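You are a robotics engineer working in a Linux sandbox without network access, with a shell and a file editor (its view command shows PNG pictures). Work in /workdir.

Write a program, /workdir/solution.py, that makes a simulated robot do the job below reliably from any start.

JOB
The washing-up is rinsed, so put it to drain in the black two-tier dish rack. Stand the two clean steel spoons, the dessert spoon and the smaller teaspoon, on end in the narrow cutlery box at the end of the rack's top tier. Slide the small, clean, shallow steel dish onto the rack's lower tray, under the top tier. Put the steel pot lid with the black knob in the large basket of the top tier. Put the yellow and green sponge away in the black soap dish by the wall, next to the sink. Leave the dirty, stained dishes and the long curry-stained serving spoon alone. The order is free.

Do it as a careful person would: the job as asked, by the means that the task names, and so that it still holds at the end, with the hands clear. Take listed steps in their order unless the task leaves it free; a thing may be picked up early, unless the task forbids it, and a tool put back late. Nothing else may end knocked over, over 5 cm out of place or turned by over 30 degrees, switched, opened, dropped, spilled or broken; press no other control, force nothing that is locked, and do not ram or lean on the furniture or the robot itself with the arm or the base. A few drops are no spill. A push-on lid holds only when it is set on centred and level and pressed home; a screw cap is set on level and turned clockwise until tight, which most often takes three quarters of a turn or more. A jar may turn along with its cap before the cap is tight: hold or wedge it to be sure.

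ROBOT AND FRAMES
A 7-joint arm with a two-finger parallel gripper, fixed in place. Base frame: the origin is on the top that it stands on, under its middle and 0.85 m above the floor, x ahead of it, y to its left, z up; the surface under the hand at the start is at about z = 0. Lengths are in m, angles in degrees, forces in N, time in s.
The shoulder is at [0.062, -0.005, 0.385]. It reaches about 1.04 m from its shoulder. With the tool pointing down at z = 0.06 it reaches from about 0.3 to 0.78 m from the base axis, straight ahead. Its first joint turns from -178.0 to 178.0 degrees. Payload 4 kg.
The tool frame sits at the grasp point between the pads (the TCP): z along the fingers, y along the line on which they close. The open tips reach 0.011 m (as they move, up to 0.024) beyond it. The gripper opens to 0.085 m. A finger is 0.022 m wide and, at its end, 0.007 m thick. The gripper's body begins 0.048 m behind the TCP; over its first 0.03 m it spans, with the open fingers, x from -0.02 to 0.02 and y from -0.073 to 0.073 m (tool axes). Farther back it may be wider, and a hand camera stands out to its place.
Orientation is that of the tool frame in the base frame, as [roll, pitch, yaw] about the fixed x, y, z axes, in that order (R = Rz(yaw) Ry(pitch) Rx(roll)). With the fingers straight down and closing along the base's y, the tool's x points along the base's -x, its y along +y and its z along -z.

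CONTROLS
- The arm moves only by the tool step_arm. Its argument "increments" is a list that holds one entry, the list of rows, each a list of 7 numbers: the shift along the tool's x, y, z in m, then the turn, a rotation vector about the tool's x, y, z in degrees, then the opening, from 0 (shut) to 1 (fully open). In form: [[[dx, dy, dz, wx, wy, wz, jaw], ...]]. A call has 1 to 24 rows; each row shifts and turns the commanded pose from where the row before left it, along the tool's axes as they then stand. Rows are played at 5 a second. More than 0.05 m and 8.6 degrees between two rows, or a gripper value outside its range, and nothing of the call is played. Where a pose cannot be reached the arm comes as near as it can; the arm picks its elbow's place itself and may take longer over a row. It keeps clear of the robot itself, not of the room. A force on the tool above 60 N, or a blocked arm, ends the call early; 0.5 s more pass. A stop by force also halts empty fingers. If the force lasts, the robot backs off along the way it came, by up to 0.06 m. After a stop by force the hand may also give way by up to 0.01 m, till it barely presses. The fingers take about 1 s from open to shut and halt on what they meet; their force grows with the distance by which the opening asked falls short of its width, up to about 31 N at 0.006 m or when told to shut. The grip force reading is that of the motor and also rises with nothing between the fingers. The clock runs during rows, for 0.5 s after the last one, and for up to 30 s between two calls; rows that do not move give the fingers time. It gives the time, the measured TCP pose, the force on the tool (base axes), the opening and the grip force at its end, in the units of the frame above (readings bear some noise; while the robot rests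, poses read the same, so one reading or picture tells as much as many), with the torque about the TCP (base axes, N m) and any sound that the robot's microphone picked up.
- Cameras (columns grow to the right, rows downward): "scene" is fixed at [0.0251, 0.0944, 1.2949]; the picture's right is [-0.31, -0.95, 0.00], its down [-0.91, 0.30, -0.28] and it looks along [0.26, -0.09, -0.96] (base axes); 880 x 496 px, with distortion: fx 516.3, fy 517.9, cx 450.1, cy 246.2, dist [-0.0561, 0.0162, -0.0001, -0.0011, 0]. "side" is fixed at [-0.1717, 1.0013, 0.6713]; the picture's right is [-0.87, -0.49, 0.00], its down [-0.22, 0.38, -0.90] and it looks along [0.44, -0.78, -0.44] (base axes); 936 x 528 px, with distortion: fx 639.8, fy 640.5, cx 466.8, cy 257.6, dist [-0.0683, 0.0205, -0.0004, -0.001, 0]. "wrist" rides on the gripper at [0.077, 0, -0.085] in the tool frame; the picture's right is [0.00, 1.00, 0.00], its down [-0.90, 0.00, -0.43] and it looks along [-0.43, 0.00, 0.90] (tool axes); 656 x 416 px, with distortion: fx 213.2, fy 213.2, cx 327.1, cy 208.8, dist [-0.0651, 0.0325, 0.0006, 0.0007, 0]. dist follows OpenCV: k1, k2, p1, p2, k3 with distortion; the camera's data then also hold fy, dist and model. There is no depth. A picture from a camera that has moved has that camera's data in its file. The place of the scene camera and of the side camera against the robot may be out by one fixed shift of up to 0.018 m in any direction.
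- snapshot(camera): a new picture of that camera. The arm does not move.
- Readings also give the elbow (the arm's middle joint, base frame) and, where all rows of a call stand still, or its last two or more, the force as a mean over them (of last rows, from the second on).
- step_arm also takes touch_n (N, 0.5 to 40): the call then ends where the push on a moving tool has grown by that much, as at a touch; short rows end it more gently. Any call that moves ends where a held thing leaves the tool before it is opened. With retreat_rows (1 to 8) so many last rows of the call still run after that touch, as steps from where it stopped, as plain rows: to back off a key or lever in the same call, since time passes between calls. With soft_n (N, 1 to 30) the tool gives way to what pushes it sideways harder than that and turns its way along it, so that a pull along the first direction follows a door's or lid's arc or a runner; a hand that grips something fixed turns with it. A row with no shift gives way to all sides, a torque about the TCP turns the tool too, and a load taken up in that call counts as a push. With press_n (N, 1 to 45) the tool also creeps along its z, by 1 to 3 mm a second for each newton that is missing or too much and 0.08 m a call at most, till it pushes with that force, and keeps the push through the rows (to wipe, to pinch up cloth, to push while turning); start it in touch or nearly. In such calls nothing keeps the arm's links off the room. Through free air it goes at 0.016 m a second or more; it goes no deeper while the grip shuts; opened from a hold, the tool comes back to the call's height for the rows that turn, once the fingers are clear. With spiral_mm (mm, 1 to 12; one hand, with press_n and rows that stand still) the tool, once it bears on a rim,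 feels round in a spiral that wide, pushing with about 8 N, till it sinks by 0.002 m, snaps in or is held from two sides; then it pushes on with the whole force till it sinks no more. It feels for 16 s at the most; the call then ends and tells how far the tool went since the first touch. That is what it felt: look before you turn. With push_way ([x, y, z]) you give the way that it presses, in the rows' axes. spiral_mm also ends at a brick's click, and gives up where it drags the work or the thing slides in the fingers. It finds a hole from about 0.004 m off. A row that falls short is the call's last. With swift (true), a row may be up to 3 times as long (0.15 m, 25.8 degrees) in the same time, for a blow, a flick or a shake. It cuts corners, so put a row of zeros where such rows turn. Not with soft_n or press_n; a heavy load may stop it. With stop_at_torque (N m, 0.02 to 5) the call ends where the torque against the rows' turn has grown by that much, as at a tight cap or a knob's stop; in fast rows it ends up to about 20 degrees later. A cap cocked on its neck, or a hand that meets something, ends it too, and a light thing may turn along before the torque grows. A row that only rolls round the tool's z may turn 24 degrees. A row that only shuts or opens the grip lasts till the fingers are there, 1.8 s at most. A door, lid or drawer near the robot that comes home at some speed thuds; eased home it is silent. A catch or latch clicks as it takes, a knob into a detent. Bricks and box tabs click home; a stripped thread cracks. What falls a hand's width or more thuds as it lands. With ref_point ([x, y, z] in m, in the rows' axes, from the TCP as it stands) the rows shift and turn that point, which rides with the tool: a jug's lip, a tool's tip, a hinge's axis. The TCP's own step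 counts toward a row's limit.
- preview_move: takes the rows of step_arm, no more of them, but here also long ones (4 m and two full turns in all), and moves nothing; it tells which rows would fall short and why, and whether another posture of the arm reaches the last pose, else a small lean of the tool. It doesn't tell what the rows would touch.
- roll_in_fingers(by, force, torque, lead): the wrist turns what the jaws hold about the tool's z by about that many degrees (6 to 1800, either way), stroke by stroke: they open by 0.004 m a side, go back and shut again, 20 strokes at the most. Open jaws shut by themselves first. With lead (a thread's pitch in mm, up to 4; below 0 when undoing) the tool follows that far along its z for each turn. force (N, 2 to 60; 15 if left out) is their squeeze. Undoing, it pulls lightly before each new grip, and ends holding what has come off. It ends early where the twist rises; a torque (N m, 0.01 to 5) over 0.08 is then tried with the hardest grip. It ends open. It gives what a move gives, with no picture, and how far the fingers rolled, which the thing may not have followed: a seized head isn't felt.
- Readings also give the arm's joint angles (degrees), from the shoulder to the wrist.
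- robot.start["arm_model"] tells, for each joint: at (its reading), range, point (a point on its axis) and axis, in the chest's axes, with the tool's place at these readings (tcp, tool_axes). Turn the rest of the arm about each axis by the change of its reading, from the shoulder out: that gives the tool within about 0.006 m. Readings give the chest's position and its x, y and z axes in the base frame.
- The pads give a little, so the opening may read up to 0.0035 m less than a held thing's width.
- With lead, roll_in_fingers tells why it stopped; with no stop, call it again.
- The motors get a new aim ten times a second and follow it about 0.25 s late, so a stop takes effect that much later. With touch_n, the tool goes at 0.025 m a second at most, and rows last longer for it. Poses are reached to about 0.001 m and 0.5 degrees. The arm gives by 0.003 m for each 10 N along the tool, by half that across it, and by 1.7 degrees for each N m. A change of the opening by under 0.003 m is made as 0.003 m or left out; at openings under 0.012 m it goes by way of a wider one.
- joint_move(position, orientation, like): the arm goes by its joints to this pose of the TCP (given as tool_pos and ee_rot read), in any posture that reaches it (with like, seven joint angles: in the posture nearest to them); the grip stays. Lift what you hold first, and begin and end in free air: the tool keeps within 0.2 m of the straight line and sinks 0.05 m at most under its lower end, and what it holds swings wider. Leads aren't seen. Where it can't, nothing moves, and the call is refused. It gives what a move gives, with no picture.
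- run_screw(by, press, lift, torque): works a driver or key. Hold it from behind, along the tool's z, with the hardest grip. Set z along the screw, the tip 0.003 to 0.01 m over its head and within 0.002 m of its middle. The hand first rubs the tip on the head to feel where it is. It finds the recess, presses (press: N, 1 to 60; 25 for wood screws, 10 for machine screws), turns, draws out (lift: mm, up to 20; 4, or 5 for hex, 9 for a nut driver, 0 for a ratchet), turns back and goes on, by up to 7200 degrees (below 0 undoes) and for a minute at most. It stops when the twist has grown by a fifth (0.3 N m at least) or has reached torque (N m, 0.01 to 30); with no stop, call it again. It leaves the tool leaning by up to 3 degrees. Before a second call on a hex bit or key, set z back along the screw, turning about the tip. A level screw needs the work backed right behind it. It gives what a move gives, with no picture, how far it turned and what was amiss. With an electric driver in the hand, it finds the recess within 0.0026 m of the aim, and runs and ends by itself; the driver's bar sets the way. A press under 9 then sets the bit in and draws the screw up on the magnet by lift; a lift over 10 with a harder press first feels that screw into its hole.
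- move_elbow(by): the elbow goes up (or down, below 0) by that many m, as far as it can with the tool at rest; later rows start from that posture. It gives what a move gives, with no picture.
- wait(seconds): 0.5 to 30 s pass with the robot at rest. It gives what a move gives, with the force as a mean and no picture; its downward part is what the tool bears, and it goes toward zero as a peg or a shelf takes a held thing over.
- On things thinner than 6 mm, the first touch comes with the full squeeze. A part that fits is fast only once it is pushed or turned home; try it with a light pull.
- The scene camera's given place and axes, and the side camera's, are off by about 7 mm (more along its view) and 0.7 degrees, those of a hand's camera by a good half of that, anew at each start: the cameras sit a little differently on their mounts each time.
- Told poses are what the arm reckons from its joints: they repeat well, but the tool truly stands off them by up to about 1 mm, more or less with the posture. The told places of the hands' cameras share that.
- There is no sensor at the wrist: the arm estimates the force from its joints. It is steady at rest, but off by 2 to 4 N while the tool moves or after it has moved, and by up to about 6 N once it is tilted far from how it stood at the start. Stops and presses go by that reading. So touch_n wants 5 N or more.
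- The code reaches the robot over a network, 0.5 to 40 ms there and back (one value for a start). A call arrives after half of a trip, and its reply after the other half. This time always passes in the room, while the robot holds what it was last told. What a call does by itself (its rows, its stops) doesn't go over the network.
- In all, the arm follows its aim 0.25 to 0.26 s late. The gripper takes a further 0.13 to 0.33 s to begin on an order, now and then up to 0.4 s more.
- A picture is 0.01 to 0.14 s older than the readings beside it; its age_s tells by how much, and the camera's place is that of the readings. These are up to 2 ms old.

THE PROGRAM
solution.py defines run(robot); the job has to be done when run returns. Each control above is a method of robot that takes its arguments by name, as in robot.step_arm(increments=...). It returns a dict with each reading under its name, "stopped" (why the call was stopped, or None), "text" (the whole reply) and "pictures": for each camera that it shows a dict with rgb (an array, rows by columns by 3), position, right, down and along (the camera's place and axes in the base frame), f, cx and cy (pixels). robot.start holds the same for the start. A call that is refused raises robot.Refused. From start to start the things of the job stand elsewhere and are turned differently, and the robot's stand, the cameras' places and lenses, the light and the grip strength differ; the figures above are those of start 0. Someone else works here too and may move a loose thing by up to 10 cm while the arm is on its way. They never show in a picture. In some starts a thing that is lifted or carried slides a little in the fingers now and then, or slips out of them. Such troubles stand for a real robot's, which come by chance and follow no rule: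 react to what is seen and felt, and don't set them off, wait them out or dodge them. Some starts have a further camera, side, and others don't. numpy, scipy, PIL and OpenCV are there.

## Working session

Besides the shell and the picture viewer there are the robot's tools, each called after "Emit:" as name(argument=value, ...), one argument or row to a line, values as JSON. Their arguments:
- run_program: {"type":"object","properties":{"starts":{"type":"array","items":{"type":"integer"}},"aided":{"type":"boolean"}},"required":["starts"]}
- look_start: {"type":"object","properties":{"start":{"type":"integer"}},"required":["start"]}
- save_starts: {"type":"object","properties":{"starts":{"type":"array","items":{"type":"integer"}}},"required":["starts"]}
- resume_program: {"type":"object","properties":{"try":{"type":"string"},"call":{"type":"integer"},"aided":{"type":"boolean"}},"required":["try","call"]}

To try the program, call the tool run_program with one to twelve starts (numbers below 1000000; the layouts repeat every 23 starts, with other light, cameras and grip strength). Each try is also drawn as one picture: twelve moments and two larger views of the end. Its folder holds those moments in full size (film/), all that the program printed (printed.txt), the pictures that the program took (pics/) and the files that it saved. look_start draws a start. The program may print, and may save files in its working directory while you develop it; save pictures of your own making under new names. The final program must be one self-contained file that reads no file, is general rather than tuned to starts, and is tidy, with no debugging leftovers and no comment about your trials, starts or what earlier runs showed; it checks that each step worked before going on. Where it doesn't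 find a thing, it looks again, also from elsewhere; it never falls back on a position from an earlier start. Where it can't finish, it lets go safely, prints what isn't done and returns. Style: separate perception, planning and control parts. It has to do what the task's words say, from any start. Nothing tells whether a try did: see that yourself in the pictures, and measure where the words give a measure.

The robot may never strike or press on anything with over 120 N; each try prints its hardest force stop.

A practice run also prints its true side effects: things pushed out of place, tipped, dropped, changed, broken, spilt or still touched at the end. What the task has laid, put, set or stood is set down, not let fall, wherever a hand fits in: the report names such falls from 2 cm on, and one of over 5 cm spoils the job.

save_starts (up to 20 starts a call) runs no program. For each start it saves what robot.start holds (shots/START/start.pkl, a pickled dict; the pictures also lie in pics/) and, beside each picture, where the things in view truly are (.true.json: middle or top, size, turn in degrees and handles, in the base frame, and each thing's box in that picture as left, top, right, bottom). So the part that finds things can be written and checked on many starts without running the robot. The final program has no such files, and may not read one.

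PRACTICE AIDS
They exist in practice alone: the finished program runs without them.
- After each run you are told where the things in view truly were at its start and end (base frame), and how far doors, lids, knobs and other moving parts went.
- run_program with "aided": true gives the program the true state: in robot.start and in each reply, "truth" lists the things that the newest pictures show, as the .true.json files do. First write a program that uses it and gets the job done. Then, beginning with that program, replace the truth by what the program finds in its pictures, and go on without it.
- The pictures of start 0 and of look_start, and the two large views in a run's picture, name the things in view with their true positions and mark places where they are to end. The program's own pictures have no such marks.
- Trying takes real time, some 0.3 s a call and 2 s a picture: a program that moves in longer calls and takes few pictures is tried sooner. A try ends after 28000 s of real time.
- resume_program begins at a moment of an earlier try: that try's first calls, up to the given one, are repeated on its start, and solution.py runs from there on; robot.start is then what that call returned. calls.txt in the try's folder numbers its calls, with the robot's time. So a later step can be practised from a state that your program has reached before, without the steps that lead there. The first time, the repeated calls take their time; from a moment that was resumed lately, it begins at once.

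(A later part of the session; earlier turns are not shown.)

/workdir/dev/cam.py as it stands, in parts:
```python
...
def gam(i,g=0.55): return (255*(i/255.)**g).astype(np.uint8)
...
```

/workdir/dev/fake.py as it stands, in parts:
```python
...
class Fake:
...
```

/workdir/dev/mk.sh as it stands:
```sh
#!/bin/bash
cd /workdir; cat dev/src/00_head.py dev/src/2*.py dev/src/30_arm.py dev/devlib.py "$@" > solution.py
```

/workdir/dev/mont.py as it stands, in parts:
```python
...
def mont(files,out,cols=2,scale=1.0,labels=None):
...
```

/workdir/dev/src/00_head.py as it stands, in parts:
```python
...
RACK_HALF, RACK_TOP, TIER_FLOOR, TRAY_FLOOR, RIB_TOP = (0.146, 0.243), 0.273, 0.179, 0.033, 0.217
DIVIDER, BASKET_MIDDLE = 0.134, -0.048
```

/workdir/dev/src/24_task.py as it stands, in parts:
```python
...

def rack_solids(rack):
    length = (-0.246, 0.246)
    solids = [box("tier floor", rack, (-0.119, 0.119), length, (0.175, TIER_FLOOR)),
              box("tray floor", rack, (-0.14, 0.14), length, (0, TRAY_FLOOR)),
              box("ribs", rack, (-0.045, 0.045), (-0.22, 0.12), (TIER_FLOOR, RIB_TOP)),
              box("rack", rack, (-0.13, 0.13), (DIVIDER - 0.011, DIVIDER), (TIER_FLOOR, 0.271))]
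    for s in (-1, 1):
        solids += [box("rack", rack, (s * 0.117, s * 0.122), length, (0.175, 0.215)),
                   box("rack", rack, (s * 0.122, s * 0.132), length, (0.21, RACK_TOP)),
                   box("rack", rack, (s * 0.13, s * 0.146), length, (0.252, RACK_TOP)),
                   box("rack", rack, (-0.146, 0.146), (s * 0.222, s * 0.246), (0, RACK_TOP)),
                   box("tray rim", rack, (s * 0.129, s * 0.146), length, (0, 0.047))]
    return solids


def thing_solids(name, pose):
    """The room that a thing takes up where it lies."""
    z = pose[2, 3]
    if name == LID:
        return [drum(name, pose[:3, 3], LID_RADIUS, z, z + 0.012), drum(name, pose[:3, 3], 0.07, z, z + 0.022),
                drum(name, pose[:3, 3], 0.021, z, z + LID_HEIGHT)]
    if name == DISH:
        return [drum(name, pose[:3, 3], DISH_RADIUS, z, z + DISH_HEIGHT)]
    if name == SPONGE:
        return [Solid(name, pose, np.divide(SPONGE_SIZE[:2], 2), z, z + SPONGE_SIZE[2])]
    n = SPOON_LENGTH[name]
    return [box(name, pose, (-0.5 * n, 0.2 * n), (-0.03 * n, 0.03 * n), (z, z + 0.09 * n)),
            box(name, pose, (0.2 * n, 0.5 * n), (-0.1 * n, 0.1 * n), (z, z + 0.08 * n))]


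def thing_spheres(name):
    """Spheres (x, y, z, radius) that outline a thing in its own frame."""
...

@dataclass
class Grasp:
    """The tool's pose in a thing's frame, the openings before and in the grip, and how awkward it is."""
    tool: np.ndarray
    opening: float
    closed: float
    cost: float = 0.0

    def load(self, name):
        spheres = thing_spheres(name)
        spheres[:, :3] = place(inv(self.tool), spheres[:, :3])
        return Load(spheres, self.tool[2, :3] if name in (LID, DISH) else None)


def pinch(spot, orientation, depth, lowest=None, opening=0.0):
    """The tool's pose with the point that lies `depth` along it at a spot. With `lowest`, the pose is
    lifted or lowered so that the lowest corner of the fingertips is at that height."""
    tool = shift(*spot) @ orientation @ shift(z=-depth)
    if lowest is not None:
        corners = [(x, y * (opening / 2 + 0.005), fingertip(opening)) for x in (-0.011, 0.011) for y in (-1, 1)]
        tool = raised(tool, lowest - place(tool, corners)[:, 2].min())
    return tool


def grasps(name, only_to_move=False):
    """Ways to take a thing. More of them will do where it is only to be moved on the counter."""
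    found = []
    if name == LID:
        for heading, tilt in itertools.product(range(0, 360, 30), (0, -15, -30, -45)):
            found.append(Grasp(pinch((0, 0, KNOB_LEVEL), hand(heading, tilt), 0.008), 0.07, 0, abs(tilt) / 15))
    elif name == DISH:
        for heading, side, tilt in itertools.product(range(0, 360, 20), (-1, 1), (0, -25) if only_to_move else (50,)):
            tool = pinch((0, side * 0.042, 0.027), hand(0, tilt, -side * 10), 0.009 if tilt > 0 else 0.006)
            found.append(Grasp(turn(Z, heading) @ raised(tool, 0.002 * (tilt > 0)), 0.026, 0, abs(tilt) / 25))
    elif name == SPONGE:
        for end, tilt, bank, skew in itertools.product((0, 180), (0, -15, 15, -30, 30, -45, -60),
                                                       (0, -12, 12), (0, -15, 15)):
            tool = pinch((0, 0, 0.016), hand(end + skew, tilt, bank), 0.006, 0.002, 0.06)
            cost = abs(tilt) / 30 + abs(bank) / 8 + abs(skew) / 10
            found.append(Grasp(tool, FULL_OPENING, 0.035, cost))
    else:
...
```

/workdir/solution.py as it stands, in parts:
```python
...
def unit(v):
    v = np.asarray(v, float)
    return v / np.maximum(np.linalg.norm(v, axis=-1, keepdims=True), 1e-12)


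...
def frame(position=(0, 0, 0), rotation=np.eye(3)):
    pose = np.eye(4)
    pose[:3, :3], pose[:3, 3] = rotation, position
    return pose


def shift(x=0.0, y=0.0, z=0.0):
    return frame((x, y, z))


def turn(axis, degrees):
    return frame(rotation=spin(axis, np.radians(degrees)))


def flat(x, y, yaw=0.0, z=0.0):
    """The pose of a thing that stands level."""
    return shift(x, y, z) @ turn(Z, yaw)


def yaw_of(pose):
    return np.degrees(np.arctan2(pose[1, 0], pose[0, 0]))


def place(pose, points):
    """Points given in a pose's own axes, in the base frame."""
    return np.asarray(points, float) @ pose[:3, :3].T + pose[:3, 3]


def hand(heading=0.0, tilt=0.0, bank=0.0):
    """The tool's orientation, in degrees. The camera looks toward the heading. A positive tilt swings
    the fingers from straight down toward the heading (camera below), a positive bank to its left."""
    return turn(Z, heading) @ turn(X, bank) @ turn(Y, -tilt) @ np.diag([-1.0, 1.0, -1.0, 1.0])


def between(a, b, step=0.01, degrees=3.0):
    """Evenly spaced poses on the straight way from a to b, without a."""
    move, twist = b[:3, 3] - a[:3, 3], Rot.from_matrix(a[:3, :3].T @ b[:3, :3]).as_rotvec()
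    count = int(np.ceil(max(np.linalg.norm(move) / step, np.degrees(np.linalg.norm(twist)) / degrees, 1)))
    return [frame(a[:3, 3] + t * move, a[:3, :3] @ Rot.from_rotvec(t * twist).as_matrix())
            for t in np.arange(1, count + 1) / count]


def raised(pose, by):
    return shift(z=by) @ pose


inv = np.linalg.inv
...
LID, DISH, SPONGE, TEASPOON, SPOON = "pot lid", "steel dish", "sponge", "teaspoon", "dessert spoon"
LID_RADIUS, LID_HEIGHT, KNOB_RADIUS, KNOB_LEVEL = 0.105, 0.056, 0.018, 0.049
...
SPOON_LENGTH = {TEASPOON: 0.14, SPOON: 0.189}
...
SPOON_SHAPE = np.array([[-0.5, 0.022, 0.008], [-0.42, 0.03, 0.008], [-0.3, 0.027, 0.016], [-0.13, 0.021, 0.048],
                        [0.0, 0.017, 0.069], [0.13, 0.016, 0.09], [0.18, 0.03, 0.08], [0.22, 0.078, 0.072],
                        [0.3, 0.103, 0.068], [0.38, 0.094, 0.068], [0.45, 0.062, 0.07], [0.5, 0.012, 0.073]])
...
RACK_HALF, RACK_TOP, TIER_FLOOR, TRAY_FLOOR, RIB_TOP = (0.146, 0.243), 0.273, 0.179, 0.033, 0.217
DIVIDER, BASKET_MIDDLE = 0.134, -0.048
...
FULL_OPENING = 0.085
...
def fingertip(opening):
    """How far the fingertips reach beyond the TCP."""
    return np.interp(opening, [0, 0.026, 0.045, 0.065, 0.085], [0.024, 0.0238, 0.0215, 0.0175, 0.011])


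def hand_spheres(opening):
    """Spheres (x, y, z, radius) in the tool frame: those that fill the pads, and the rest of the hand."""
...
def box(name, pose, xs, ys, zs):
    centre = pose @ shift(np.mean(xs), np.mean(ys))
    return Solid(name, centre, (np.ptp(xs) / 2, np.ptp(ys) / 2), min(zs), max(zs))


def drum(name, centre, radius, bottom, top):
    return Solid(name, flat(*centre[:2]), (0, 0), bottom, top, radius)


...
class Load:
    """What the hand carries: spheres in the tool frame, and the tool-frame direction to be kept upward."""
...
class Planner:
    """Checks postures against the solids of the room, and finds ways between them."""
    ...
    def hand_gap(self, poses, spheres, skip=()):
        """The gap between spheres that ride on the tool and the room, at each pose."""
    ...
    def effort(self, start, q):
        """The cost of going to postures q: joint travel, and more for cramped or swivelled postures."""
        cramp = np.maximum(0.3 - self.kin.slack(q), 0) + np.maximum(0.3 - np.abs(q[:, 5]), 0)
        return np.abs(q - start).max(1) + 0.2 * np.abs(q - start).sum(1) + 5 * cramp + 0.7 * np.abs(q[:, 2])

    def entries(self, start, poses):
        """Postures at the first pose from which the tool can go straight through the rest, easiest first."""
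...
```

```bash
cd /workdir; python3 - <<'E'
import re
s=open('dev/src/24_task.py').read()
head=s[:s.index('@dataclass\nclass Grasp')]
head=head.replace('''def rack_solids(rack):''','''def room_solids(back, right):
    """The counter and what is fixed to the walls, given the x of the back wall and the y of the right one."""
    corner = flat(back, right)
    return [box("counter", corner, (-3, 3), (-3, 3), (-1, 0)),
            box("wall", corner, (0, 1), (-3, 3), (0, 2)),
            box("wall", corner, (-3, 3), (-1, 0.005), (0, 2)),
            box("wall fittings", corner, (-0.755, -0.445), (-1, 0.02), (0.25, 0.57)),
            box("tap", corner, (-1.4, -1.0), (0, 0.245), (0, 0.45)),
            box("shelf", corner, (-0.33, 0), (0.685, 3), (0.675, 1)),
            box("shelf", corner, (-0.145, 0), (0.795, 3), (0.59, 1))]


def soap_solids(soap):
    return [box("soap dish", soap, (-0.157, 0.157), (-0.1, 0.1), (0, 0.05)),
            drum("bottle", place(soap, (-0.064, -0.013, 0)), 0.03, 0, 0.17)]


def rack_solids(rack):''')
head=head.replace('''    n = SPOON_LENGTH[name]
    return [box(name''','''    n = SPOON_LENGTH[name]
    if abs(pose[2, 0]) > 0.5:
        return [drum(name, p, 0.012, p[2] - 0.03, p[2] + 0.005) for p in place(pose, np.outer((-0.5, -0.35, -0.2), n * X))]
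    return [box(name''')
tail='''@dataclass
class World:
    """What is known of the kitchen: the walls, the rack, the soap dish, the things and other clutter."""
    back: float = 0.74
    right: float = -0.38
    rack: np.ndarray = None
    soap: np.ndarray = None
    things: dict = field(default_factory=dict)
    stowed: dict = field(default_factory=dict)
    clutter: list = field(default_factory=list)

    def solids(self):
        solids = room_solids(self.back, self.right) + self.clutter
        if self.rack is None:
            solids.append(box("rack", np.eye(4), (0.36, 1), (-1, 0.13), (0, 0.28)))
        else:
            solids += rack_solids(self.rack)
        if self.soap is None:
            solids.append(box("soap dish", np.eye(4), (-0.2, 0.25), (-1, -0.17), (0, 0.18)))
        else:
            solids += soap_solids(self.soap)
        for name, pose in {**self.things, **self.stowed}.items():
            solids += thing_solids(name, pose)
        return solids


@dataclass
class Grasp:
    """The tool's pose in a thing's frame, the openings before and in the grip, and how awkward it is.
    Grasps of the same kind differ only by a turn that leaves the thing looking the same."""
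    tool: np.ndarray
    opening: float
    closed: float
    cost: float = 0.0
    kind: tuple = ()

    def load(self, name):
        spheres = thing_spheres(name)
        spheres[:, :3] = place(inv(self.tool), spheres[:, :3])
        return Load(spheres, self.tool[2, :3] if name in (LID, DISH) else None)


def pinch(spot, orientation, depth, lowest=None, opening=0.0):
    """The tool's pose with the point that lies `depth` along it at a spot. With `lowest`, the pose is
    lifted or lowered so that the lowest corner of the fingertips is at that height."""
    tool = shift(*spot) @ orientation @ shift(z=-depth)
    if lowest is not None:
        corners = [(x, y * (opening / 2 + 0.005), fingertip(opening)) for x in (-0.011, 0.011) for y in (-1, 1)]
        tool = raised(tool, lowest - place(tool, corners)[:, 2].min())
    return tool


SPOON_GRIP = {TEASPOON: -0.25, SPOON: -0.18}


def grasps(name, only_to_move=False):
    """Ways to take a thing. More of them will do where it is only to be moved on the counter."""
    found = []
    if name == LID:
        for heading, tilt in itertools.product(range(0, 360, 30), (0, -15, -30, -45)):
            tool = pinch((0, 0, KNOB_LEVEL), hand(heading, tilt), 0.008)
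            found.append(Grasp(tool, 0.07, 0, abs(tilt) / 10, (tilt,)))
    elif name == DISH:
        for heading, side, tilt in itertools.product(range(0, 360, 20), (-1, 1), (0, -25) if only_to_move else (50,)):
            tool = pinch((0, side * 0.042, 0.027), hand(0, tilt, -side * 10), 0.009 if tilt > 0 else 0.006)
            tool = turn(Z, heading) @ raised(tool, 0.002 * (tilt > 0))
            found.append(Grasp(tool, 0.026, 0, abs(tilt) / 25, (tilt, side)))
    elif name == SPONGE:
        for end, tilt, bank, skew in itertools.product((0, 180), (0, -15, 15, -30, 30, -45, -60),
                                                       (0, -12, 12), (0, -15, 15)):
            tool = pinch((0, 0, 0.016), hand(end + skew, tilt, bank), 0.006, 0.002, 0.06)
            cost = abs(tilt) / 30 + abs(bank) / 8 + abs(skew) / 10
            found.append(Grasp(tool, FULL_OPENING, 0.035, cost, (tilt, bank, skew)))
    else:
        spot = ((-0.1 if only_to_move else SPOON_GRIP[name]) * SPOON_LENGTH[name], 0, 0)
        ways = (itertools.product((0, 180), (0, -15, 15, -30, 30, -45), (0, -10, 10, -20, 20)) if only_to_move
                else itertools.product((180,), (-30, -20, -40, -10), (0, -6, 6)))
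        for heading, tilt, bank in ways:
            cost = abs(bank) / 5 + abs(tilt if only_to_move else tilt + 25) / 15
            tool = pinch(spot, hand(heading, tilt, bank), 0.02, 0.001, 0.026)
            found.append(Grasp(tool, 0.026, 0, cost, (heading, tilt, bank)))
    return sorted(found, key=lambda grasp: grasp.cost)


@dataclass
class Berth:
    """The poses that a thing passes on its way to rest, and the solids that it may touch there."""
    way: list
    rests_on: tuple
    cost: float = 0.0


SPOON_FOOT = {TEASPOON: 0.036, SPOON: 0.042}


def leaning_spoon(name, rack, side, roll):
    """The way of a spoon into the cutlery box, where it stands on its bowl and leans into a corner."""
    length, height = SPOON_LENGTH[name], RACK_TOP - TIER_FLOOR
    tip = SPOON_SHAPE[-1] * [1, 0, 1] * length
    at_rim = np.array([tip[0] - height, 0, length * np.interp(0.5 - height / length, *SPOON_SHAPE.T[::2])])
    shaft = unit(tip - at_rim)
    own = frame(tip, np.column_stack([shaft, Y, np.cross(shaft, Y)]))
    corner = rack @ flat(side * 0.122, DIVIDER, 90 + side * 45, TIER_FLOOR)
    lean = np.degrees(np.arctan2(SPOON_FOOT[name] - 0.013, height))
    rest = corner @ shift(SPOON_FOOT[name]) @ turn(Y, 90 - lean) @ turn(X, roll) @ inv(own)
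    inward = frame(0.018 * corner[:3, 0]) @ rest
    return [raised(inward, height + 0.03), raised(inward, 0.03), raised(rest, 0.012), rest]


def berths(name, grasp, world):
    """Ways to put a thing where the job wants it, when it is held in a certain grasp."""
    found, rack = [], world.rack
    held_yaw = yaw_of(grasp.tool @ hand())
    if name == LID:
        for heading in range(0, 360, 30):
            rest = rack @ flat(0, BASKET_MIDDLE, heading - held_yaw, RIB_TOP)
            found.append(Berth([raised(rest, 0.085), rest], ("ribs",)))
    elif name == DISH:
        for depth, y, heading in itertools.product((-0.066, -0.072, -0.078), np.arange(-0.16, 0.17, 0.02),
                                                   range(-45, 46, 15)):
            rest = rack @ flat(depth, y, heading - held_yaw, TRAY_FLOOR)
            back, out = -(rest @ grasp.tool)[:3, 2], -rack[:3, 0]
            offsets = (0.05 * back + 0.03 * out + 0.01 * Z, 0.028 * back, 0.008 * back, 0 * back)
            found.append(Berth([frame(offset) @ rest for offset in offsets], ("tray floor", "tray rim"),
                               -300 * (depth + 0.066) + abs(heading) / 45))
    elif name == SPONGE:
        for end, skew in itertools.product((0, 180), (0, -15, 15, -30, 30, 90)):
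            rest = world.soap @ flat(0.038, 0, end + skew, 0.016)
            found.append(Berth([raised(rest, 0.065), rest], ("soap dish",), abs(skew) / 30))
    else:
        taken = [np.sign((inv(rack) @ pose)[0, 3]) for other, pose in world.stowed.items() if other in SPOON_LENGTH]
        for side, roll in itertools.product({-1, 1} - set(taken), (0, -15, 15, -30, 30, -45, 45)):
            found.append(Berth(leaning_spoon(name, rack, side, roll), ("tier floor",), abs(roll) / 20))
    return sorted(found, key=lambda berth: berth.cost)


def stages(name, pose, world):
    """Places on the open counter where a thing can be laid to be taken anew, the nearest first."""
    found = []
    turns = range(0, 360, 30) if name in (SPONGE, TEASPOON, SPOON) else (0,)
    for x, y, by in itertools.product(np.arange(0.28, 0.55, 0.065), np.arange(0.25, 0.52, 0.065), turns):
        rest = flat(x, y, yaw_of(pose) + by)
        cost = 5 * np.linalg.norm(rest[:3, 3] - pose[:3, 3]) + min(by, 360 - by) / 90
        found.append(Berth([raised(rest, 0.06), rest], ("counter",), cost))
    return sorted(found, key=lambda berth: berth.cost)


def pick_poses(name, pose, grasp):
    """The tool above the thing, and in the grip."""
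    grip = pose @ grasp.tool
    return [raised(grip, 0.07), grip]


def berth_poses(berth, grasp):
    """The tool along the way to the thing's rest, and then drawn back from it."""
    poses = [pose @ grasp.tool for pose in berth.way]
    return poses + [poses[-1] @ shift(z=-0.045)]


class Strategy:
    """Chooses grasps and places that the arm can reach without touching anything else."""
    CLOSE_MARGIN = 0.004

    def __init__(self, planner, world):
        self.planner, self.world = planner, world

    def gap(self, poses, spheres, skip=()):
        """The least gap between the room and spheres that ride on the tool through the poses."""
        at_end = self.planner.hand_gap(poses[-1:], spheres, skip).min()
        if at_end < 0:
            return at_end
        way = [poses[0]] + [p for a, b in zip(poses, poses[1:]) for p in between(a, b)]
        return self.planner.hand_gap(way, spheres, skip).min()

    def judge(self, poses, opening, start, skip, pads_skip):
        """The cost of taking the hand through the poses, or None if it cannot be done."""
        pads, body = hand_spheres(opening)
        gap = self.gap(poses[:-1] if len(poses) > 2 else poses, body, skip)
        if gap > self.CLOSE_MARGIN:
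            gap = min(gap, self.gap(poses, pads, skip + pads_skip))
        if gap <= self.CLOSE_MARGIN:
            return None
        postures = self.planner.entries(start, poses)[0]
        if not len(postures):
            return None
        return 60 * max(0.015 - gap, 0) + 0.25 * self.planner.effort(start, postures[:1])[0] + 1 / len(postures)

    def pick_cost(self, name, pose, grasp, start):
        return self.judge(pick_poses(name, pose, grasp), grasp.opening, start, (name,), ("counter",))

    def berth_cost(self, name, berth, grasp, start):
        poses = berth_poses(berth, grasp)
        margin = 0.03 if "counter" in berth.rests_on else 0.001
        if self.gap(poses[:-1], grasp.load(name).spheres, (name, *berth.rests_on)) < margin:
            return None
        return self.judge(poses, grasp.opening, start, (name,), berth.rests_on)

    @staticmethod
    def best(options, extra_cost, patience=1.0):
        """The option with the least total cost. Options come cheapest first, and those that cost more
        than `patience` above the first one that will do are not tried."""
        best, least, limit = None, np.inf, np.inf
        for option in options:
            if option.cost > min(limit, least):
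                break
            extra = extra_cost(option)
            if extra is not None:
                limit = min(limit, option.cost + patience)
                if option.cost + extra < least:
                    best, least = option, option.cost + extra
        return best

    def berth(self, name, grasp, start, patience=1.0):
        """The best way to put a thing away in a certain grasp, if there is any."""
        return self.best(berths(name, grasp, self.world), lambda b: self.berth_cost(name, b, grasp, start), patience)

    def final_grasp(self, name, pose, start, known):
        """The best grasp with which the thing can be both taken and put away."""
        def cost(grasp):
            if known.get(grasp.kind) is False:
                return None
            extra = self.pick_cost(name, pose, grasp, start)
            if extra is not None and grasp.kind not in known:
                known[grasp.kind] = self.berth(name, grasp, start, patience=-1) is not None
            return extra if known.get(grasp.kind) else None

        return self.best(grasps(name), cost)

    def plan(self, name, start):
        """A grasp for a thing and, if it must first be laid elsewhere on the counter, the way there."""
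        pose, known = self.world.things[name], {}
        grasp = self.final_grasp(name, pose, start, known)
        if grasp is not None:
            return grasp, None
        grasp = self.best(grasps(name, only_to_move=True), lambda g: self.pick_cost(name, pose, g, start))
        if grasp is None:
            return None, None

        def cost(stage):
            extra = self.berth_cost(name, stage, grasp, start)
            if extra is None:
                return None
            then = self.final_grasp(name, stage.way[-1], start, known)
            return None if then is None else extra + 2 * then.cost

        stage = self.best(stages(name, pose, self.world), cost, patience=0.5)
        return (grasp, stage) if stage is not None else (None, None)
'''
open('dev/src/24_task.py','w').write(head+tail)
E
cat > dev/devlib.py <<'E'


import pickle
np.set_printoptions(precision=4,suppress=True,linewidth=170)
NAMES={LID:'pot lid',DISH:'steel chutney dish',SPONGE:'sponge',TEASPOON:'teaspoon',SPOON:'spoon'}
def truth_pose(T,n):
    t=T[NAMES[n]]; y=t.get('yaw')
    if y is None:
        k=np.array(t['corners']);e=max([k[1]-k[0],k[2]-k[1]],key=lambda v:np.hypot(*v[:2]));y=np.degrees(np.arctan2(e[1],e[0]))
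    return flat(*t['centre'][:2],0 if n in(LID,DISH) else y)
def truth_world(T,W=None):
    W=W or World()
    tray=T['dish rack lower tray']['top']; soap=T['black soap dish']; sx,sy=(soap['top'][:2] if 'top' in soap else np.add(soap['centre'][:2],(0.008,-0.001)))
    room=flat(sx-0.055,sy+0.284); W.rack=flat(*tray[:2]); W.soap=flat(sx-0.008,sy+0.001); W.back=0.805+room[0,3]; W.right=-0.395+room[1,3]
    W.clutter=[box('dirty',room,(0.36,0.8),(0.68,1.5),(0,0.045)),box('dirty',room,(0.2,0.8),(0.88,1.5),(0,0.15))]
    for n in NAMES:
        if NAMES[n] in T and n not in W.stowed and T[NAMES[n]]['centre'][2]<0.035: W.things[n]=truth_pose(T,n)
    return W
def tb(g):
    R=(g.tool@hand())[:3,:3]; e=Rot.from_matrix(R).as_euler('ZXY',degrees=True); return tuple(int(round(v)) for v in (e[0],-e[2],e[1]))
E
cat > dev/t.py <<'E'
import sys,time; sys.path.insert(0,'dev')
M={}; exec(open('solution.py').read(),M); globals().update(M)
from fake import Fake
for i in (map(int,sys.argv[1:]) if sys.argv[1:] else range(23)):
    r=Fake(i,M); T={t['name']:t for t in r.start['truth']}; W=truth_world(T); P=Planner(r.K); S=Strategy(P,W); out=[]; t=time.time()
    for n in (LID,DISH,SPONGE,TEASPOON,SPOON):
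        P.solids=W.solids(); t1=time.time()
        g,st=S.plan(n,r.q); o=''
        if g is None: out.append('NONE'); continue
        if st is not None:
            o=f'{tb(g)}->stage '; W.things[n]=st.way[-1]; P.solids=W.solids(); g,st=S.plan(n,r.q)
        b=S.berth(n,g,r.q); rr=inv(W.rack)@b.way[-1]
        out.append(o+f'{tb(g)}'+(f'@{rr[0,3]:.3f},{rr[1,3]:.2f},{yaw_of(rr@g.tool@hand()):.0f}' if n==DISH else f'@{rr[0,3]:.1f},{b.cost:.1f}' if n in SPOON_LENGTH else '')+f' {time.time()-t1:.0f}s')
        del W.things[n]; W.stowed[n]=b.way[-1]
    print(i,*out,sep=' | ',flush=True)
E
dev/mk.sh; timeout 550 python3 dev/t.py
```

```text
0 | (0, 0, 0) 0s | (-40, 50, -10)@-0.066,-0.06,45 1s | (180, 30, 0) 0s | NONE | (180, -30, 0)@0.1,0.0 0s
1 | (0, 0, 0) 0s | (140, 50, 10)@-0.066,-0.14,-45 1s | (0, 0, 0) 0s | NONE | (180, -20, 0)@0.1,0.0 0s
2 | (60, 0, 0) 0s | (140, 50, 10)@-0.078,-0.12,-30 1s | (15, -45, -12)->stage (0, 0, 0) 1s | NONE | (180, -20, 0)@0.1,0.0 0s
3 | (0, 0, 0) 0s | (-20, 50, -10)@-0.066,-0.06,45 1s | (0, 15, 0) 0s | NONE | (180, -10, 0)@0.1,1.5 0s
4 | (-30, 0, 0) 0s | (-40, 50, -10)@-0.066,-0.06,45 1s | (0, 30, 0) 0s | NONE | (180, -10, 0)@0.1,1.5 0s
5 | (-30, 0, 0) 0s | (-20, 50, -10)@-0.066,-0.06,45 1s | (180, 0, 0) 0s | NONE | (180, -10, 0)@0.1,1.5 0s
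6 | (-30, 0, 0) 0s | (-60, 50, -10)@-0.066,-0.04,45 1s | (-165, 30, 0) 0s | NONE | (0, 0, 0)->stage (180, -20, 0)@0.1,0.0 0s
7 | (-30, 0, 0) 0s | (-60, 50, -10)@-0.066,-0.06,45 1s | (180, -30, 0) 0s | NONE | (180, -10, 0)@0.1,1.5 0s
8 | (0, 0, 0) 0s | (-40, 50, -10)@-0.066,-0.00,45 1s | (180, 0, 0) 0s | NONE | (180, -20, 0)@0.1,0.0 0s
9 | (-30, 0, 0) 0s | (-40, 50, -10)@-0.066,-0.04,45 1s | (180, -30, 0) 0s | NONE | (180, -20, 0)@0.1,0.0 0s
10 | (0, 0, 0) 0s | (-100, 50, -10)@-0.066,-0.06,45 1s | (180, -30, 0) 0s | NONE | (180, -20, 0)@0.1,0.0 0s
11 | (-30, 0, 0) 0s | (-40, 50, -10)@-0.066,-0.06,45 1s | (180, 0, 0) 0s | NONE | (180, -20, 0)@0.1,0.0 0s
12 | (60, 0, 0) 0s | (120, 50, 10)@-0.066,-0.14,-45 1s | (0, -30, -12)->stage (0, 0, 0) 1s | NONE | (180, -20, 0)@0.1,0.0 0s
13 | (60, 0, 0) 0s | (160, 50, 10)@-0.066,-0.14,-45 1s | (0, 30, -12)->stage (0, 0, 0) 1s | NONE | (180, -20, 0)@0.1,0.0 0s
14 | (60, 0, 0) 0s | (140, 50, 10)@-0.066,-0.14,-45 1s | (0, -60, 0)->stage (0, 0, 0) 1s | NONE | (180, -20, 0)@0.1,0.0 0s
15 | (-60, 0, 0) 0s | (-40, 50, -10)@-0.066,-0.04,45 1s | (180, 0, 0) 0s | NONE | (0, -15, 0)->stage (180, -20, 0)@0.1,0.0 1s
16 | (60, 0, 0) 0s | (-160, 50, 10)@-0.066,-0.14,-45 1s | (0, 0, 0) 0s | NONE | (180, -20, 0)@0.1,0.0 0s
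17 | (-30, 0, 0) 0s | (20, 50, -10)@-0.066,-0.04,45 1s | (0, 0, -12) 0s | NONE | (180, -20, 0)@0.1,0.0 0s
18 | (60, 0, 0) 0s | (160, 50, 10)@-0.078,-0.12,-30 1s | (15, -30, 0) 0s | NONE | (180, 0, 0)->stage (180, -20, 0)@0.1,0.0 1s
19 | (0, 0, 0) 0s | (-60, 50, -10)@-0.066,-0.06,45 1s | (0, 15, 0) 0s | NONE | (180, -20, 0)@0.1,0.0 0s
20 | (-30, 0, 0) 0s | (-40, 50, -10)@-0.066,-0.06,45 1s | (180, -30, 0) 0s | NONE | (180, -20, 0)@0.1,0.0 0s
21 | (-30, 0, 0) 0s | (-60, 50, -10)@-0.066,-0.06,45 1s | (0, 0, -12) 0s | NONE | (180, -10, 0)@0.1,1.5 0s
22 | (-30, 0, 0) 0s | (0, 50, -10)@-0.066,-0.06,45 1s | (-165, 15, 0) 0s | NONE | (180, -20, 0)@0.1,0.0 0s
```

```bash
cd /workdir; cat > dev/t2.py <<'E'
import sys,time; sys.path.insert(0,'dev')
M={}; exec(open('solution.py').read(),M); globals().update(M)
from fake import Fake
r=Fake(0,M); T={t['name']:t for t in r.start['truth']}; W=truth_world(T); W.things={}; P=Planner(r.K); S=Strategy(P,W); P.solids=W.solids()
for n in (TEASPOON,SPOON):
 for g in grasps(n)[:4]:
  print(n,tb(g))
  for b in berths(n,g,W)[:2]:
    poses=berth_poses(b,g); pads,body=hand_spheres(g.opening)
    print(np.round(poses[-2][:3,3],3),poses[1][:3,2].round(2),poses[1][:3,0].round(2),'body',S.gap(poses[:-1],body).round(4),'pads',S.gap(poses,pads).round(4),'load',S.gap(poses[:-1],g.load(n).spheres,('tier floor',)).round(4),len(P.entries(r.q,poses)[0]))
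E
python3 dev/t2.py
```

```text
teaspoon (180, -30, 0)
[0.681 0.018 0.295] [ 0.53 -0.53 -0.66] [-0.46  0.46 -0.76] body 0.0037 pads 0.0002 load 0.0051 24
[0.481 0.018 0.295] [-0.53 -0.53 -0.66] [ 0.46  0.46 -0.76] body 0.0037 pads 0.0002 load 0.0051 0
teaspoon (180, -20, 0)
[0.681 0.018 0.292] [ 0.61 -0.61 -0.51] [-0.36  0.36 -0.86] body -0.0202 pads -0.0017 load 0.0051 25
[0.481 0.018 0.292] [-0.61 -0.61 -0.51] [ 0.36  0.36 -0.86] body -0.0202 pads -0.0017 load 0.0051 0
teaspoon (180, -40, 0)
[0.682 0.017 0.298] [ 0.45 -0.45 -0.78] [-0.55  0.55 -0.63] body 0.0286 pads 0.002 load 0.0051 24
[0.48  0.017 0.298] [-0.45 -0.45 -0.78] [ 0.55  0.55 -0.63] body 0.0286 pads 0.002 load 0.0051 0
teaspoon (180, -10, 0)
[0.681 0.018 0.289] [ 0.66 -0.66 -0.36] [-0.25  0.25 -0.93] body -0.0242 pads -0.0027 load 0.0051 24
[0.481 0.018 0.289] [-0.66 -0.66 -0.36] [ 0.25  0.25 -0.93] body -0.0242 pads -0.0027 load 0.0051 0
dessert spoon (180, -30, 0)
[0.692 0.007 0.315] [ 0.48 -0.48 -0.73] [-0.51  0.51 -0.69] body 0.037 pads 0.0185 load 0.0017 25
[0.47  0.007 0.315] [-0.48 -0.48 -0.73] [ 0.51  0.51 -0.69] body 0.037 pads 0.0185 load 0.0017 0
dessert spoon (180, -20, 0)
[0.692 0.007 0.312] [ 0.57 -0.57 -0.6 ] [-0.42  0.42 -0.8 ] body 0.0116 pads 0.0173 load 0.0017 25
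[0.47  0.007 0.312] [-0.57 -0.57 -0.6 ] [ 0.42  0.42 -0.8 ] body 0.0116 pads 0.0173 load 0.0017 0
dessert spoon (180, -40, 0)
[0.694 0.005 0.318] [ 0.39 -0.39 -0.84] [-0.59  0.59 -0.55] body 0.0481 pads 0.0198 load 0.0017 25
[0.468 0.005 0.318] [-0.39 -0.39 -0.84] [ 0.59  0.59 -0.55] body 0.0481 pads 0.0198 load 0.0017 11
dessert spoon (180, -10, 0)
[0.692 0.007 0.309] [ 0.63 -0.63 -0.45] [-0.32  0.32 -0.89] body -0.014 pads 0.0162 load 0.0017 25
[0.47  0.007 0.309] [-0.63 -0.63 -0.45] [ 0.32  0.32 -0.89] body -0.014 pads 0.0162 load 0.0017 0
```

```bash
cd /workdir; python3 - <<'E'
s=open('dev/src/24_task.py').read()
s=s.replace('''        ways = (itertools.product((0, 180), (0, -15, 15, -30, 30, -45), (0, -10, 10, -20, 20)) if only_to_move
                else itertools.product((180,), (-30, -20, -40, -10), (0, -6, 6)))
        for heading, tilt, bank in ways:
            cost = abs(bank) / 5 + abs(tilt if only_to_move else tilt + 25) / 15
''','''        ways = (itertools.product((0, 180), (0, -15, 15, -30, 30, -45), (0, -10, 10, -20, 20)) if only_to_move
                else [(*way, bank) for way in SPOON_WAYS for bank in (0, -6, 6)])
        for heading, tilt, bank in ways:
            cost = abs(bank) / 5 + abs(tilt) / 30
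''')
s=s.replace("SPOON_GRIP = {TEASPOON: -0.25, SPOON: -0.18}","SPOON_GRIP = {TEASPOON: -0.28, SPOON: -0.18}\nSPOON_WAYS = [(0, 10), (0, 20), (0, 30), (180, -35), (180, -45)]")
s=s.replace("lean = np.degrees(np.arctan2(SPOON_FOOT[name] - 0.013, height))","lean = np.degrees(np.arctan2(SPOON_FOOT[name] - 0.016, height))")
s=s.replace("found.append(Berth(leaning_spoon(name, rack, side, roll), (\"tier floor\",), abs(roll) / 20))","""cost = abs(roll) / 20 + 4 * ((side > 0) != (name == SPOON))
            found.append(Berth(leaning_spoon(name, rack, side, roll), ("tier floor",), cost))""")
s=s.replace("found.append(Grasp(tool, 0.026, 0, cost, (heading, tilt, bank)))","found.append(Grasp(tool, 0.022, 0, cost, (heading, tilt, bank)))").replace("0.02, 0.001, 0.026)","0.02, 0.001, 0.022)")
open('dev/src/24_task.py','w').write(s)
E
dev/mk.sh; python3 dev/t2.py; timeout 550 python3 dev/t.py | cut -d'|' -f1,5,6
```

```text
teaspoon (0, 10, 0)
[0.483 0.02  0.293] [-0.67 -0.67 -0.33] [-0.23 -0.23  0.94] body -0.0069 pads 0.0023 load 0.0057 0
[0.479 0.023 0.293] [-0.46 -0.83 -0.32] [-0.21 -0.25  0.95] body -0.0073 pads 0.0013 load 0.0038 0
teaspoon (0, 20, 0)
[0.483 0.02  0.296] [-0.62 -0.62 -0.49] [-0.35 -0.35  0.87] body 0.0148 pads 0.0038 load 0.0057 0
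[0.478 0.024 0.296] [-0.42 -0.77 -0.48] [-0.28 -0.39  0.87] body 0.0144 pads 0.002 load 0.0038 2
teaspoon (0, 30, 0)
[0.483 0.02  0.299] [-0.55 -0.55 -0.63] [-0.45 -0.45  0.77] body 0.0294 pads 0.0056 load 0.0057 0
[0.478 0.023 0.299] [-0.36 -0.69 -0.63] [-0.35 -0.52  0.78] body 0.0223 pads 0.0031 load 0.0038 0
teaspoon (180, -35, 0)
[0.482 0.019 0.301] [-0.51 -0.51 -0.7 ] [ 0.49  0.49 -0.72] body 0.0167 pads 0.0065 load 0.0057 0
[0.478 0.023 0.301] [-0.33 -0.64 -0.69] [ 0.38  0.58 -0.72] body 0.024 pads 0.0037 load 0.0038 0
dessert spoon (0, 10, 0)
[0.689 0.01  0.31 ] [ 0.64 -0.64 -0.42] [ 0.3  -0.3   0.91] body 0.0206 pads 0.0173 load 0.0025 23
[0.687 0.007 0.31 ] [ 0.8  -0.44 -0.41] [ 0.33 -0.27  0.91] body 0.0245 pads 0.0184 load 0.0051 22
dessert spoon (0, 20, 0)
[0.689 0.01  0.313] [ 0.58 -0.58 -0.57] [ 0.41 -0.41  0.82] body 0.0367 pads 0.0183 load 0.0025 25
[0.687 0.007 0.313] [ 0.73 -0.38 -0.57] [ 0.46 -0.34  0.82] body 0.0349 pads 0.0194 load 0.0051 24
dessert spoon (0, 30, 0)
[0.69  0.009 0.316] [ 0.5  -0.5  -0.71] [ 0.5  -0.5   0.71] body 0.0431 pads 0.0195 load 0.0025 25
[0.687 0.006 0.316] [ 0.64 -0.32 -0.7 ] [ 0.58 -0.4   0.71] body 0.0419 pads 0.0205 load 0.0051 23
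dessert spoon (180, -35, 0)
[0.69  0.009 0.318] [ 0.45 -0.45 -0.77] [-0.54  0.54 -0.64] body 0.0461 pads 0.0201 load 0.0025 24
[0.688 0.006 0.317] [ 0.59 -0.28 -0.76] [-0.63  0.42 -0.65] body 0.0451 pads 0.0211 load 0.0051 22
0 | (180, 0, 0)->stage (0, 30, 0)@0.1,4.0 2s | (180, -45, 0)@-0.1,4.0 0s
1 | (0, 30, 0)@-0.1,0.0 0s | (0, 10, 0)@0.1,0.0 0s
2 | (180, 0, 0)->stage (0, 30, 0)@0.1,4.0 2s | (180, -45, 0)@-0.1,4.0 0s
3 | (0, 20, 6)@0.1,4.8 0s | (180, 0, 0)->stage (180, -45, 0)@-0.1,4.0 1s
4 | (180, -35, 0)@0.1,4.0 0s | (180, 0, 0)->stage (180, -45, 0)@-0.1,4.0 1s
5 | (0, 30, 0)@0.1,4.0 0s | (180, 0, 0)->stage (180, -45, 0)@-0.1,4.0 1s
6 | (180, -35, 0)@0.1,4.0 0s | (0, 0, 0)->stage (180, -35, 0)@-0.1,4.0 1s
7 | (0, 20, -6)@0.1,4.0 0s | (180, 0, 0)->stage (180, -45, 0)@-0.1,4.0 2s
8 | (180, -35, 0)@0.1,4.0 0s | (180, 0, 0)->stage (180, -45, 0)@-0.1,4.0 1s
9 | (0, 30, 0)@0.1,4.0 0s | (180, -35, 0)@-0.1,4.0 0s
10 | (0, 0, 0)->stage (0, 30, 0)@0.1,4.0 1s | (180, -45, 0)@-0.1,4.0 0s
11 | (0, 30, 0)@-0.1,0.0 0s | (0, 10, 0)@0.1,0.0 0s
12 | (180, 0, 0)->stage (0, 30, 0)@0.1,4.0 1s | (180, -35, 0)@-0.1,4.0 0s
13 | (0, 0, -10)->stage (0, 30, 0)@0.1,4.0 1s | (0, 0, 0)->stage (180, -45, 0)@-0.1,4.0 2s
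14 | (0, 20, -6)@0.1,4.0 0s | (180, -45, 0)@-0.1,4.0 0s
15 | (0, 20, 6)@0.1,4.8 0s | (0, -15, 0)->stage (0, 30, 0)@-0.1,4.0 1s
16 | (0, 30, 0)@0.1,4.0 0s | (180, -35, 0)@-0.1,4.0 0s
17 | (180, 0, 0)->stage (0, 30, 0)@0.1,4.0 1s | NONE
18 | (180, 0, 0)->stage (0, 30, 0)@0.1,4.0 1s | (180, 0, 0)->stage (180, -35, 0)@-0.1,4.0 1s
19 | (0, 30, 0)@0.1,4.0 0s | (180, -45, 0)@-0.1,4.0 0s
20 | (180, 0, 0)->stage (0, 30, 0)@0.1,4.0 1s | (180, -35, 6)@-0.1,4.0 0s
21 | (0, 30, 0)@0.1,4.0 0s | (180, -45, 0)@-0.1,4.0 0s
22 | (0, 0, 0)->stage (0, 30, 0)@0.1,4.0 1s | (180, -45, 0)@-0.1,4.0 0s
```

```bash
cd /workdir; python3 - <<'E'
import sys; sys.path.insert(0,'dev')
from cam import *; from mont import mont
for r in ('003','004','005'):
    S=pickle.load(open(f'runs/{r}_start0/shots.pkl','rb'))
    for i,s in enumerate(S):
        p=s['pic']; print(r,i,s.get('tag'),np.round(p['position'],2),np.round(p['along'],2))
E
```

```text
003 0  [0.34 0.3  0.48] [ 0.43 -0.   -0.9 ]
003 1  [0.29 0.3  0.38] [ 0.43  0.   -0.9 ]
003 2  [0.29 0.3  0.29] [ 0.43 -0.   -0.91]
003 3  [0.29 0.3  0.2 ] [ 0.43 -0.01 -0.9 ]
003 4  [0.42 0.53 0.29] [ 0.43  0.   -0.9 ]
003 5  [0.42 0.53 0.19] [ 0.43  0.   -0.9 ]
003 6  [0.56 0.31 0.23] [ 0.42  0.   -0.91]
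003 7  [0.47 0.15 0.42] [ 0.43  0.01 -0.9 ]
003 8  [0.54 0.04 0.42] [ 0.43 -0.   -0.9 ]
003 9  [0.47 0.04 0.39] [ 0.43  0.   -0.9 ]
003 10  [0.58 0.04 0.41] [-0.01 -0.43 -0.9 ]
003 11  [ 0.5  -0.15  0.49] [ 0.43  0.   -0.9 ]
003 12  [ 0.3  -0.1   0.46] [ 0.43 -0.   -0.9 ]
003 13  [ 0.27 -0.05  0.22] [ 0.58  0.   -0.82]
003 14  [ 0.28 -0.05  0.19] [ 0.66 -0.   -0.75]
003 15  [-0.17  1.    0.67] [ 0.44 -0.78 -0.44]
003 16  [ 0.22 -0.17  0.33] [-0.   -0.43 -0.9 ]
003 17  [ 0.12 -0.2   0.3 ] [ 0.   -0.43 -0.9 ]
003 18  [-0.17  1.    0.67] [ 0.44 -0.78 -0.44]
003 19  [0.03 0.09 1.29] [ 0.26 -0.09 -0.96]
004 0 open [-0.17  1.    0.67] [ 0.44 -0.78 -0.44]
004 1 closed [-0.17  1.    0.67] [ 0.44 -0.78 -0.44]
004 2 closed [0.08 0.48 0.44] [ 0.37  0.21 -0.9 ]
004 3 closed [-0.17  1.    0.67] [ 0.44 -0.78 -0.44]
004 4 0.3 [-0.17  1.    0.67] [ 0.44 -0.78 -0.44]
004 5 0.3 [0.11 0.59 0.44] [ 0.21 -0.38 -0.9 ]
004 6 open [-0.17  1.    0.67] [ 0.44 -0.78 -0.44]
004 7 open [-0.17  1.    0.67] [ 0.44 -0.78 -0.44]
004 8 cal [0.41 0.47 0.28] [-0.08 -0.42 -0.9 ]
004 9 cal [0.33 0.44 0.28] [ 0.37 -0.21 -0.9 ]
004 10 cal [0.37 0.42 0.23] [ 0.43 -0.   -0.9 ]
004 11 cal [0.38 0.46 0.23] [ 0.05 -0.08 -1.  ]
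004 12 cal [0.35 0.43 0.14] [ 0.41 -0.15 -0.9 ]
004 13 tilt [-0.17  1.    0.67] [ 0.44 -0.78 -0.44]
004 14 tilt [-0.17  1.    0.67] [ 0.44 -0.78 -0.44]
005 0 dish [0.31 0.39 0.24] [ 0.4  -0.15 -0.9 ]
005 1 dish [0.17 0.4  0.16] [ 0.43 -0.   -0.9 ]
005 2 dish [0.41 0.4  0.05] [-0.97 -0.   -0.25]
005 3 spoon [0.33 0.37 0.04] [-0.   -0.97 -0.25]
005 4 lid [0.44 0.38 0.1 ] [ 0.89 -0.32 -0.33]
005 5 teaspoon [0.51 0.44 0.03] [-0.57  0.78 -0.25]
005 6 front [ 0.31 -0.26  0.11] [ 0.97  0.   -0.25]
005 7 front [ 0.3  -0.26  0.08] [ 0.97  0.   -0.25]
005 8 front [-0.17  1.    0.67] [ 0.44 -0.78 -0.44]
```

```bash
cd /workdir; python3 - <<'E'
import sys; sys.path.insert(0,'dev')
from cam import *; from mont import mont
S=pickle.load(open(f'runs/003_start0/shots.pkl','rb'))
mont([gam(S[i]['pic']['rgb'])[...,::-1].copy() for i in (8,11,12,17)],'pics/a.png',2,1.0)
E
```

```text
(no output)
```

View /workdir/pics/a.png

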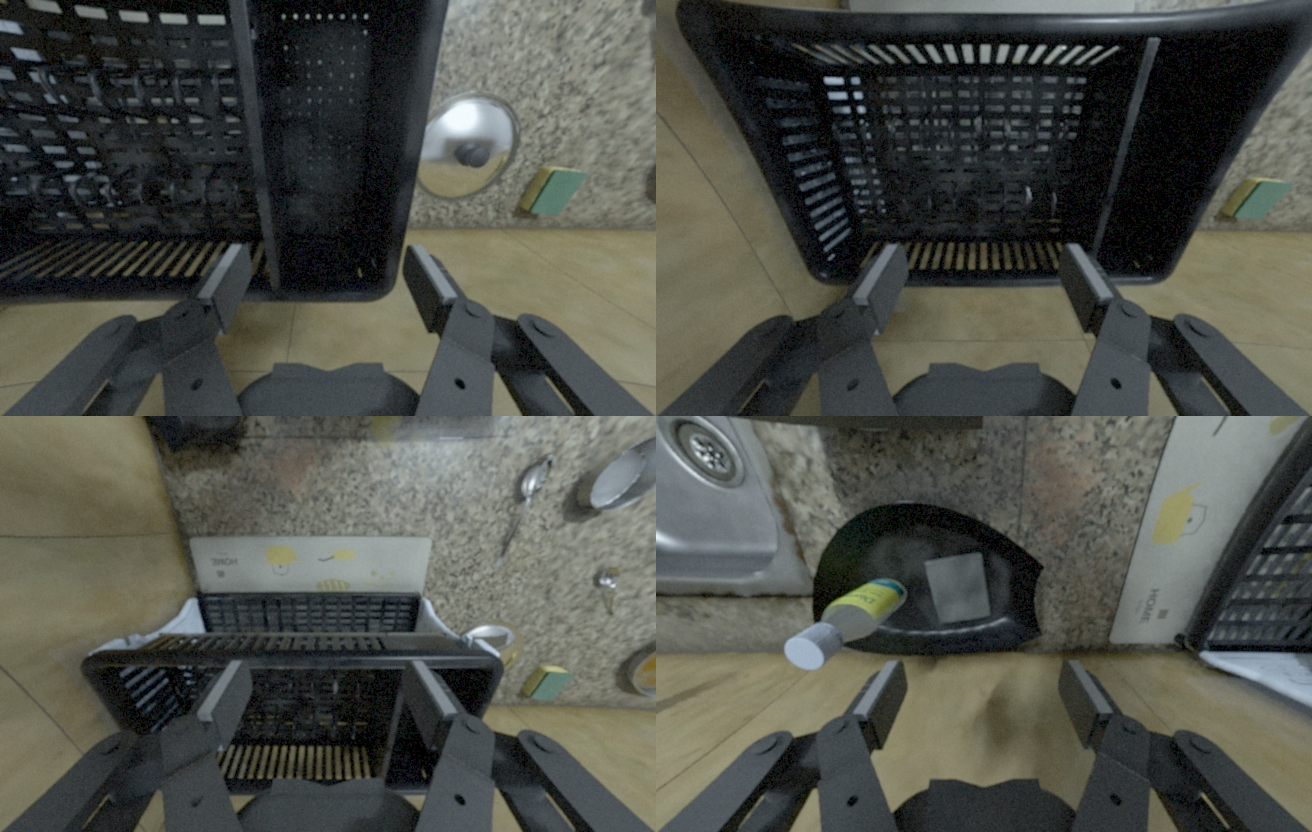

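```bash
cd /workdir; python3 - <<'E'
s=open('dev/src/24_task.py').read()
s=s.replace('def leaning_spoon(name, rack, side, roll):','def leaning_spoon(name, rack, side, end, roll):')
s=s.replace('corner = rack @ flat(side * 0.122, DIVIDER, 90 + side * 45, TIER_FLOOR)','corner = rack @ flat(side * 0.122, BOX_END if end > 0 else DIVIDER, -end * (90 + side * 45), TIER_FLOOR)')
a=s.index('        for side, roll in itertools.product({-1, 1}'); b=s.index('    return sorted(found, key=lambda berth: berth.cost)',a)
s=s[:a]+'''        for side, end, roll in itertools.product({-1, 1} - set(taken), (-1, 1), range(0, 360, 15)):
            cost = abs((roll + 90) % 180 - 90) / 20 + 4 * ((side > 0) != (name == SPOON))
            found.append(Berth(leaning_spoon(name, rack, side, end, roll), ("tier floor",), cost))
'''+s[b:]
s=s.replace("SPOON_WAYS = [(0, 10), (0, 20), (0, 30), (180, -35), (180, -45)]","SPOON_WAYS = [(0, 10), (0, 20), (0, 30), (0, 40), (180, -35), (180, -45)]")
open('dev/src/24_task.py','w').write(s)
s=open('dev/src/00_head.py').read()
s=s.replace("DIVIDER, BASKET_MIDDLE = 0.134, -0.048","DIVIDER, BOX_END, BASKET_MIDDLE = 0.134, 0.222, -0.048")
open('dev/src/00_head.py','w').write(s)
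s=open('dev/t.py').read()
s=s.replace("f'@{rr[0,3]:.1f},{b.cost:.1f}'","f'@{rr[0,3]:.1f},{rr[1,3]:.2f},{b.cost:.1f},h{np.degrees(np.arctan2(*(b.way[-1]@g.tool)[1::-1,2])):.0f},t{np.degrees(np.arccos(-(b.way[-1]@g.tool)[2,2])):.0f}'")
open('dev/t.py','w').write(s)
E
dev/mk.sh; timeout 550 python3 dev/t.py | cut -d'|' -f1,5,6
```

```text
0 | (180, 0, 0)->stage (0, 30, 0)@0.1,0.21,4.0,h45,t51 3s | (0, 10, 0)@-0.1,0.20,4.0,h-45,t96 0s
1 | (0, 30, 0)@-0.1,0.14,0.0,h-135,t51 1s | (0, 10, 0)@0.1,0.22,0.0,h45,t65 0s
2 | (180, 0, 0)->stage (0, 30, 0)@0.1,0.14,4.0,h-45,t51 3s | (0, 10, 0)@-0.1,0.20,4.0,h-45,t96 0s
3 | (0, 20, 6)@0.1,0.15,4.8,h-35,t61 1s | (0, 10, 0)@-0.1,0.20,4.0,h-45,t96 0s
4 | (180, -35, 0)@-0.1,0.21,0.0,h135,t46 1s | (0, 10, 0)@0.1,0.22,0.0,h45,t65 0s
5 | (0, 30, 0)@0.1,0.21,4.0,h45,t51 1s | (0, 10, -6)@-0.1,0.20,4.0,h-39,t96 0s
6 | (180, -35, 0)@0.1,0.14,4.0,h-45,t46 1s | (0, 0, 0)->stage (0, 10, 0)@-0.1,0.20,4.0,h-45,t96 1s
7 | (0, 20, -6)@0.1,0.14,4.0,h-39,t61 1s | (0, 10, 0)@-0.1,0.20,4.0,h-45,t96 0s
8 | (180, -35, 0)@0.1,0.14,4.0,h-45,t46 1s | (0, 10, 0)@-0.1,0.20,4.0,h-45,t96 0s
9 | (0, 30, 0)@0.1,0.21,4.0,h45,t51 1s | (0, 10, 0)@-0.1,0.20,4.0,h-45,t96 0s
10 | (0, 0, 0)->stage (0, 30, 0)@0.1,0.21,4.0,h45,t51 3s | (0, 10, 0)@-0.1,0.20,4.0,h-45,t96 0s
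11 | (0, 30, 0)@-0.1,0.21,0.0,h135,t51 0s | (0, 10, 0)@0.1,0.22,0.0,h45,t65 0s
12 | (180, 0, 0)->stage (0, 30, 0)@0.1,0.14,4.0,h-45,t51 3s | (0, 10, 0)@-0.1,0.20,4.0,h-45,t96 0s
13 | (0, 0, -10)->stage (0, 30, 0)@0.1,0.14,4.0,h-45,t51 2s | (0, 10, 0)@-0.1,0.20,4.0,h-45,t96 0s
14 | (0, 20, -6)@0.1,0.14,4.0,h-39,t61 1s | (0, 10, 0)@-0.1,0.20,4.0,h-45,t96 0s
15 | (0, 20, 6)@0.1,0.15,4.8,h-35,t61 1s | (0, -15, 0)->stage (0, 10, 0)@-0.1,0.20,4.0,h-45,t96 1s
16 | (0, 30, 0)@0.1,0.14,4.0,h-45,t51 1s | (0, 10, 0)@-0.1,0.20,4.0,h-45,t96 0s
17 | (180, 0, 0)->stage (0, 30, 0)@0.1,0.21,4.0,h45,t51 3s | (0, 10, 0)@-0.1,0.20,4.0,h-45,t96 0s
18 | (180, 0, 0)->stage (0, 30, 0)@-0.1,0.21,0.0,h135,t51 2s | (180, 0, 0)->stage (0, 10, 0)@0.1,0.14,0.0,h-45,t65 1s
19 | (0, 30, 0)@0.1,0.21,4.0,h45,t51 1s | (0, 10, 0)@-0.1,0.20,4.0,h-45,t96 0s
20 | (180, 0, 0)->stage (0, 30, 0)@0.1,0.21,4.0,h45,t51 3s | (0, 10, 0)@-0.1,0.20,4.0,h-45,t96 0s
21 | (0, 30, 0)@0.1,0.21,4.0,h45,t51 1s | (0, 10, 0)@-0.1,0.20,4.0,h-45,t96 0s
22 | (0, 0, 0)->stage (0, 30, 0)@0.1,0.21,4.0,h45,t51 3s | (0, 10, 0)@-0.1,0.20,4.0,h-45,t96 0s
```

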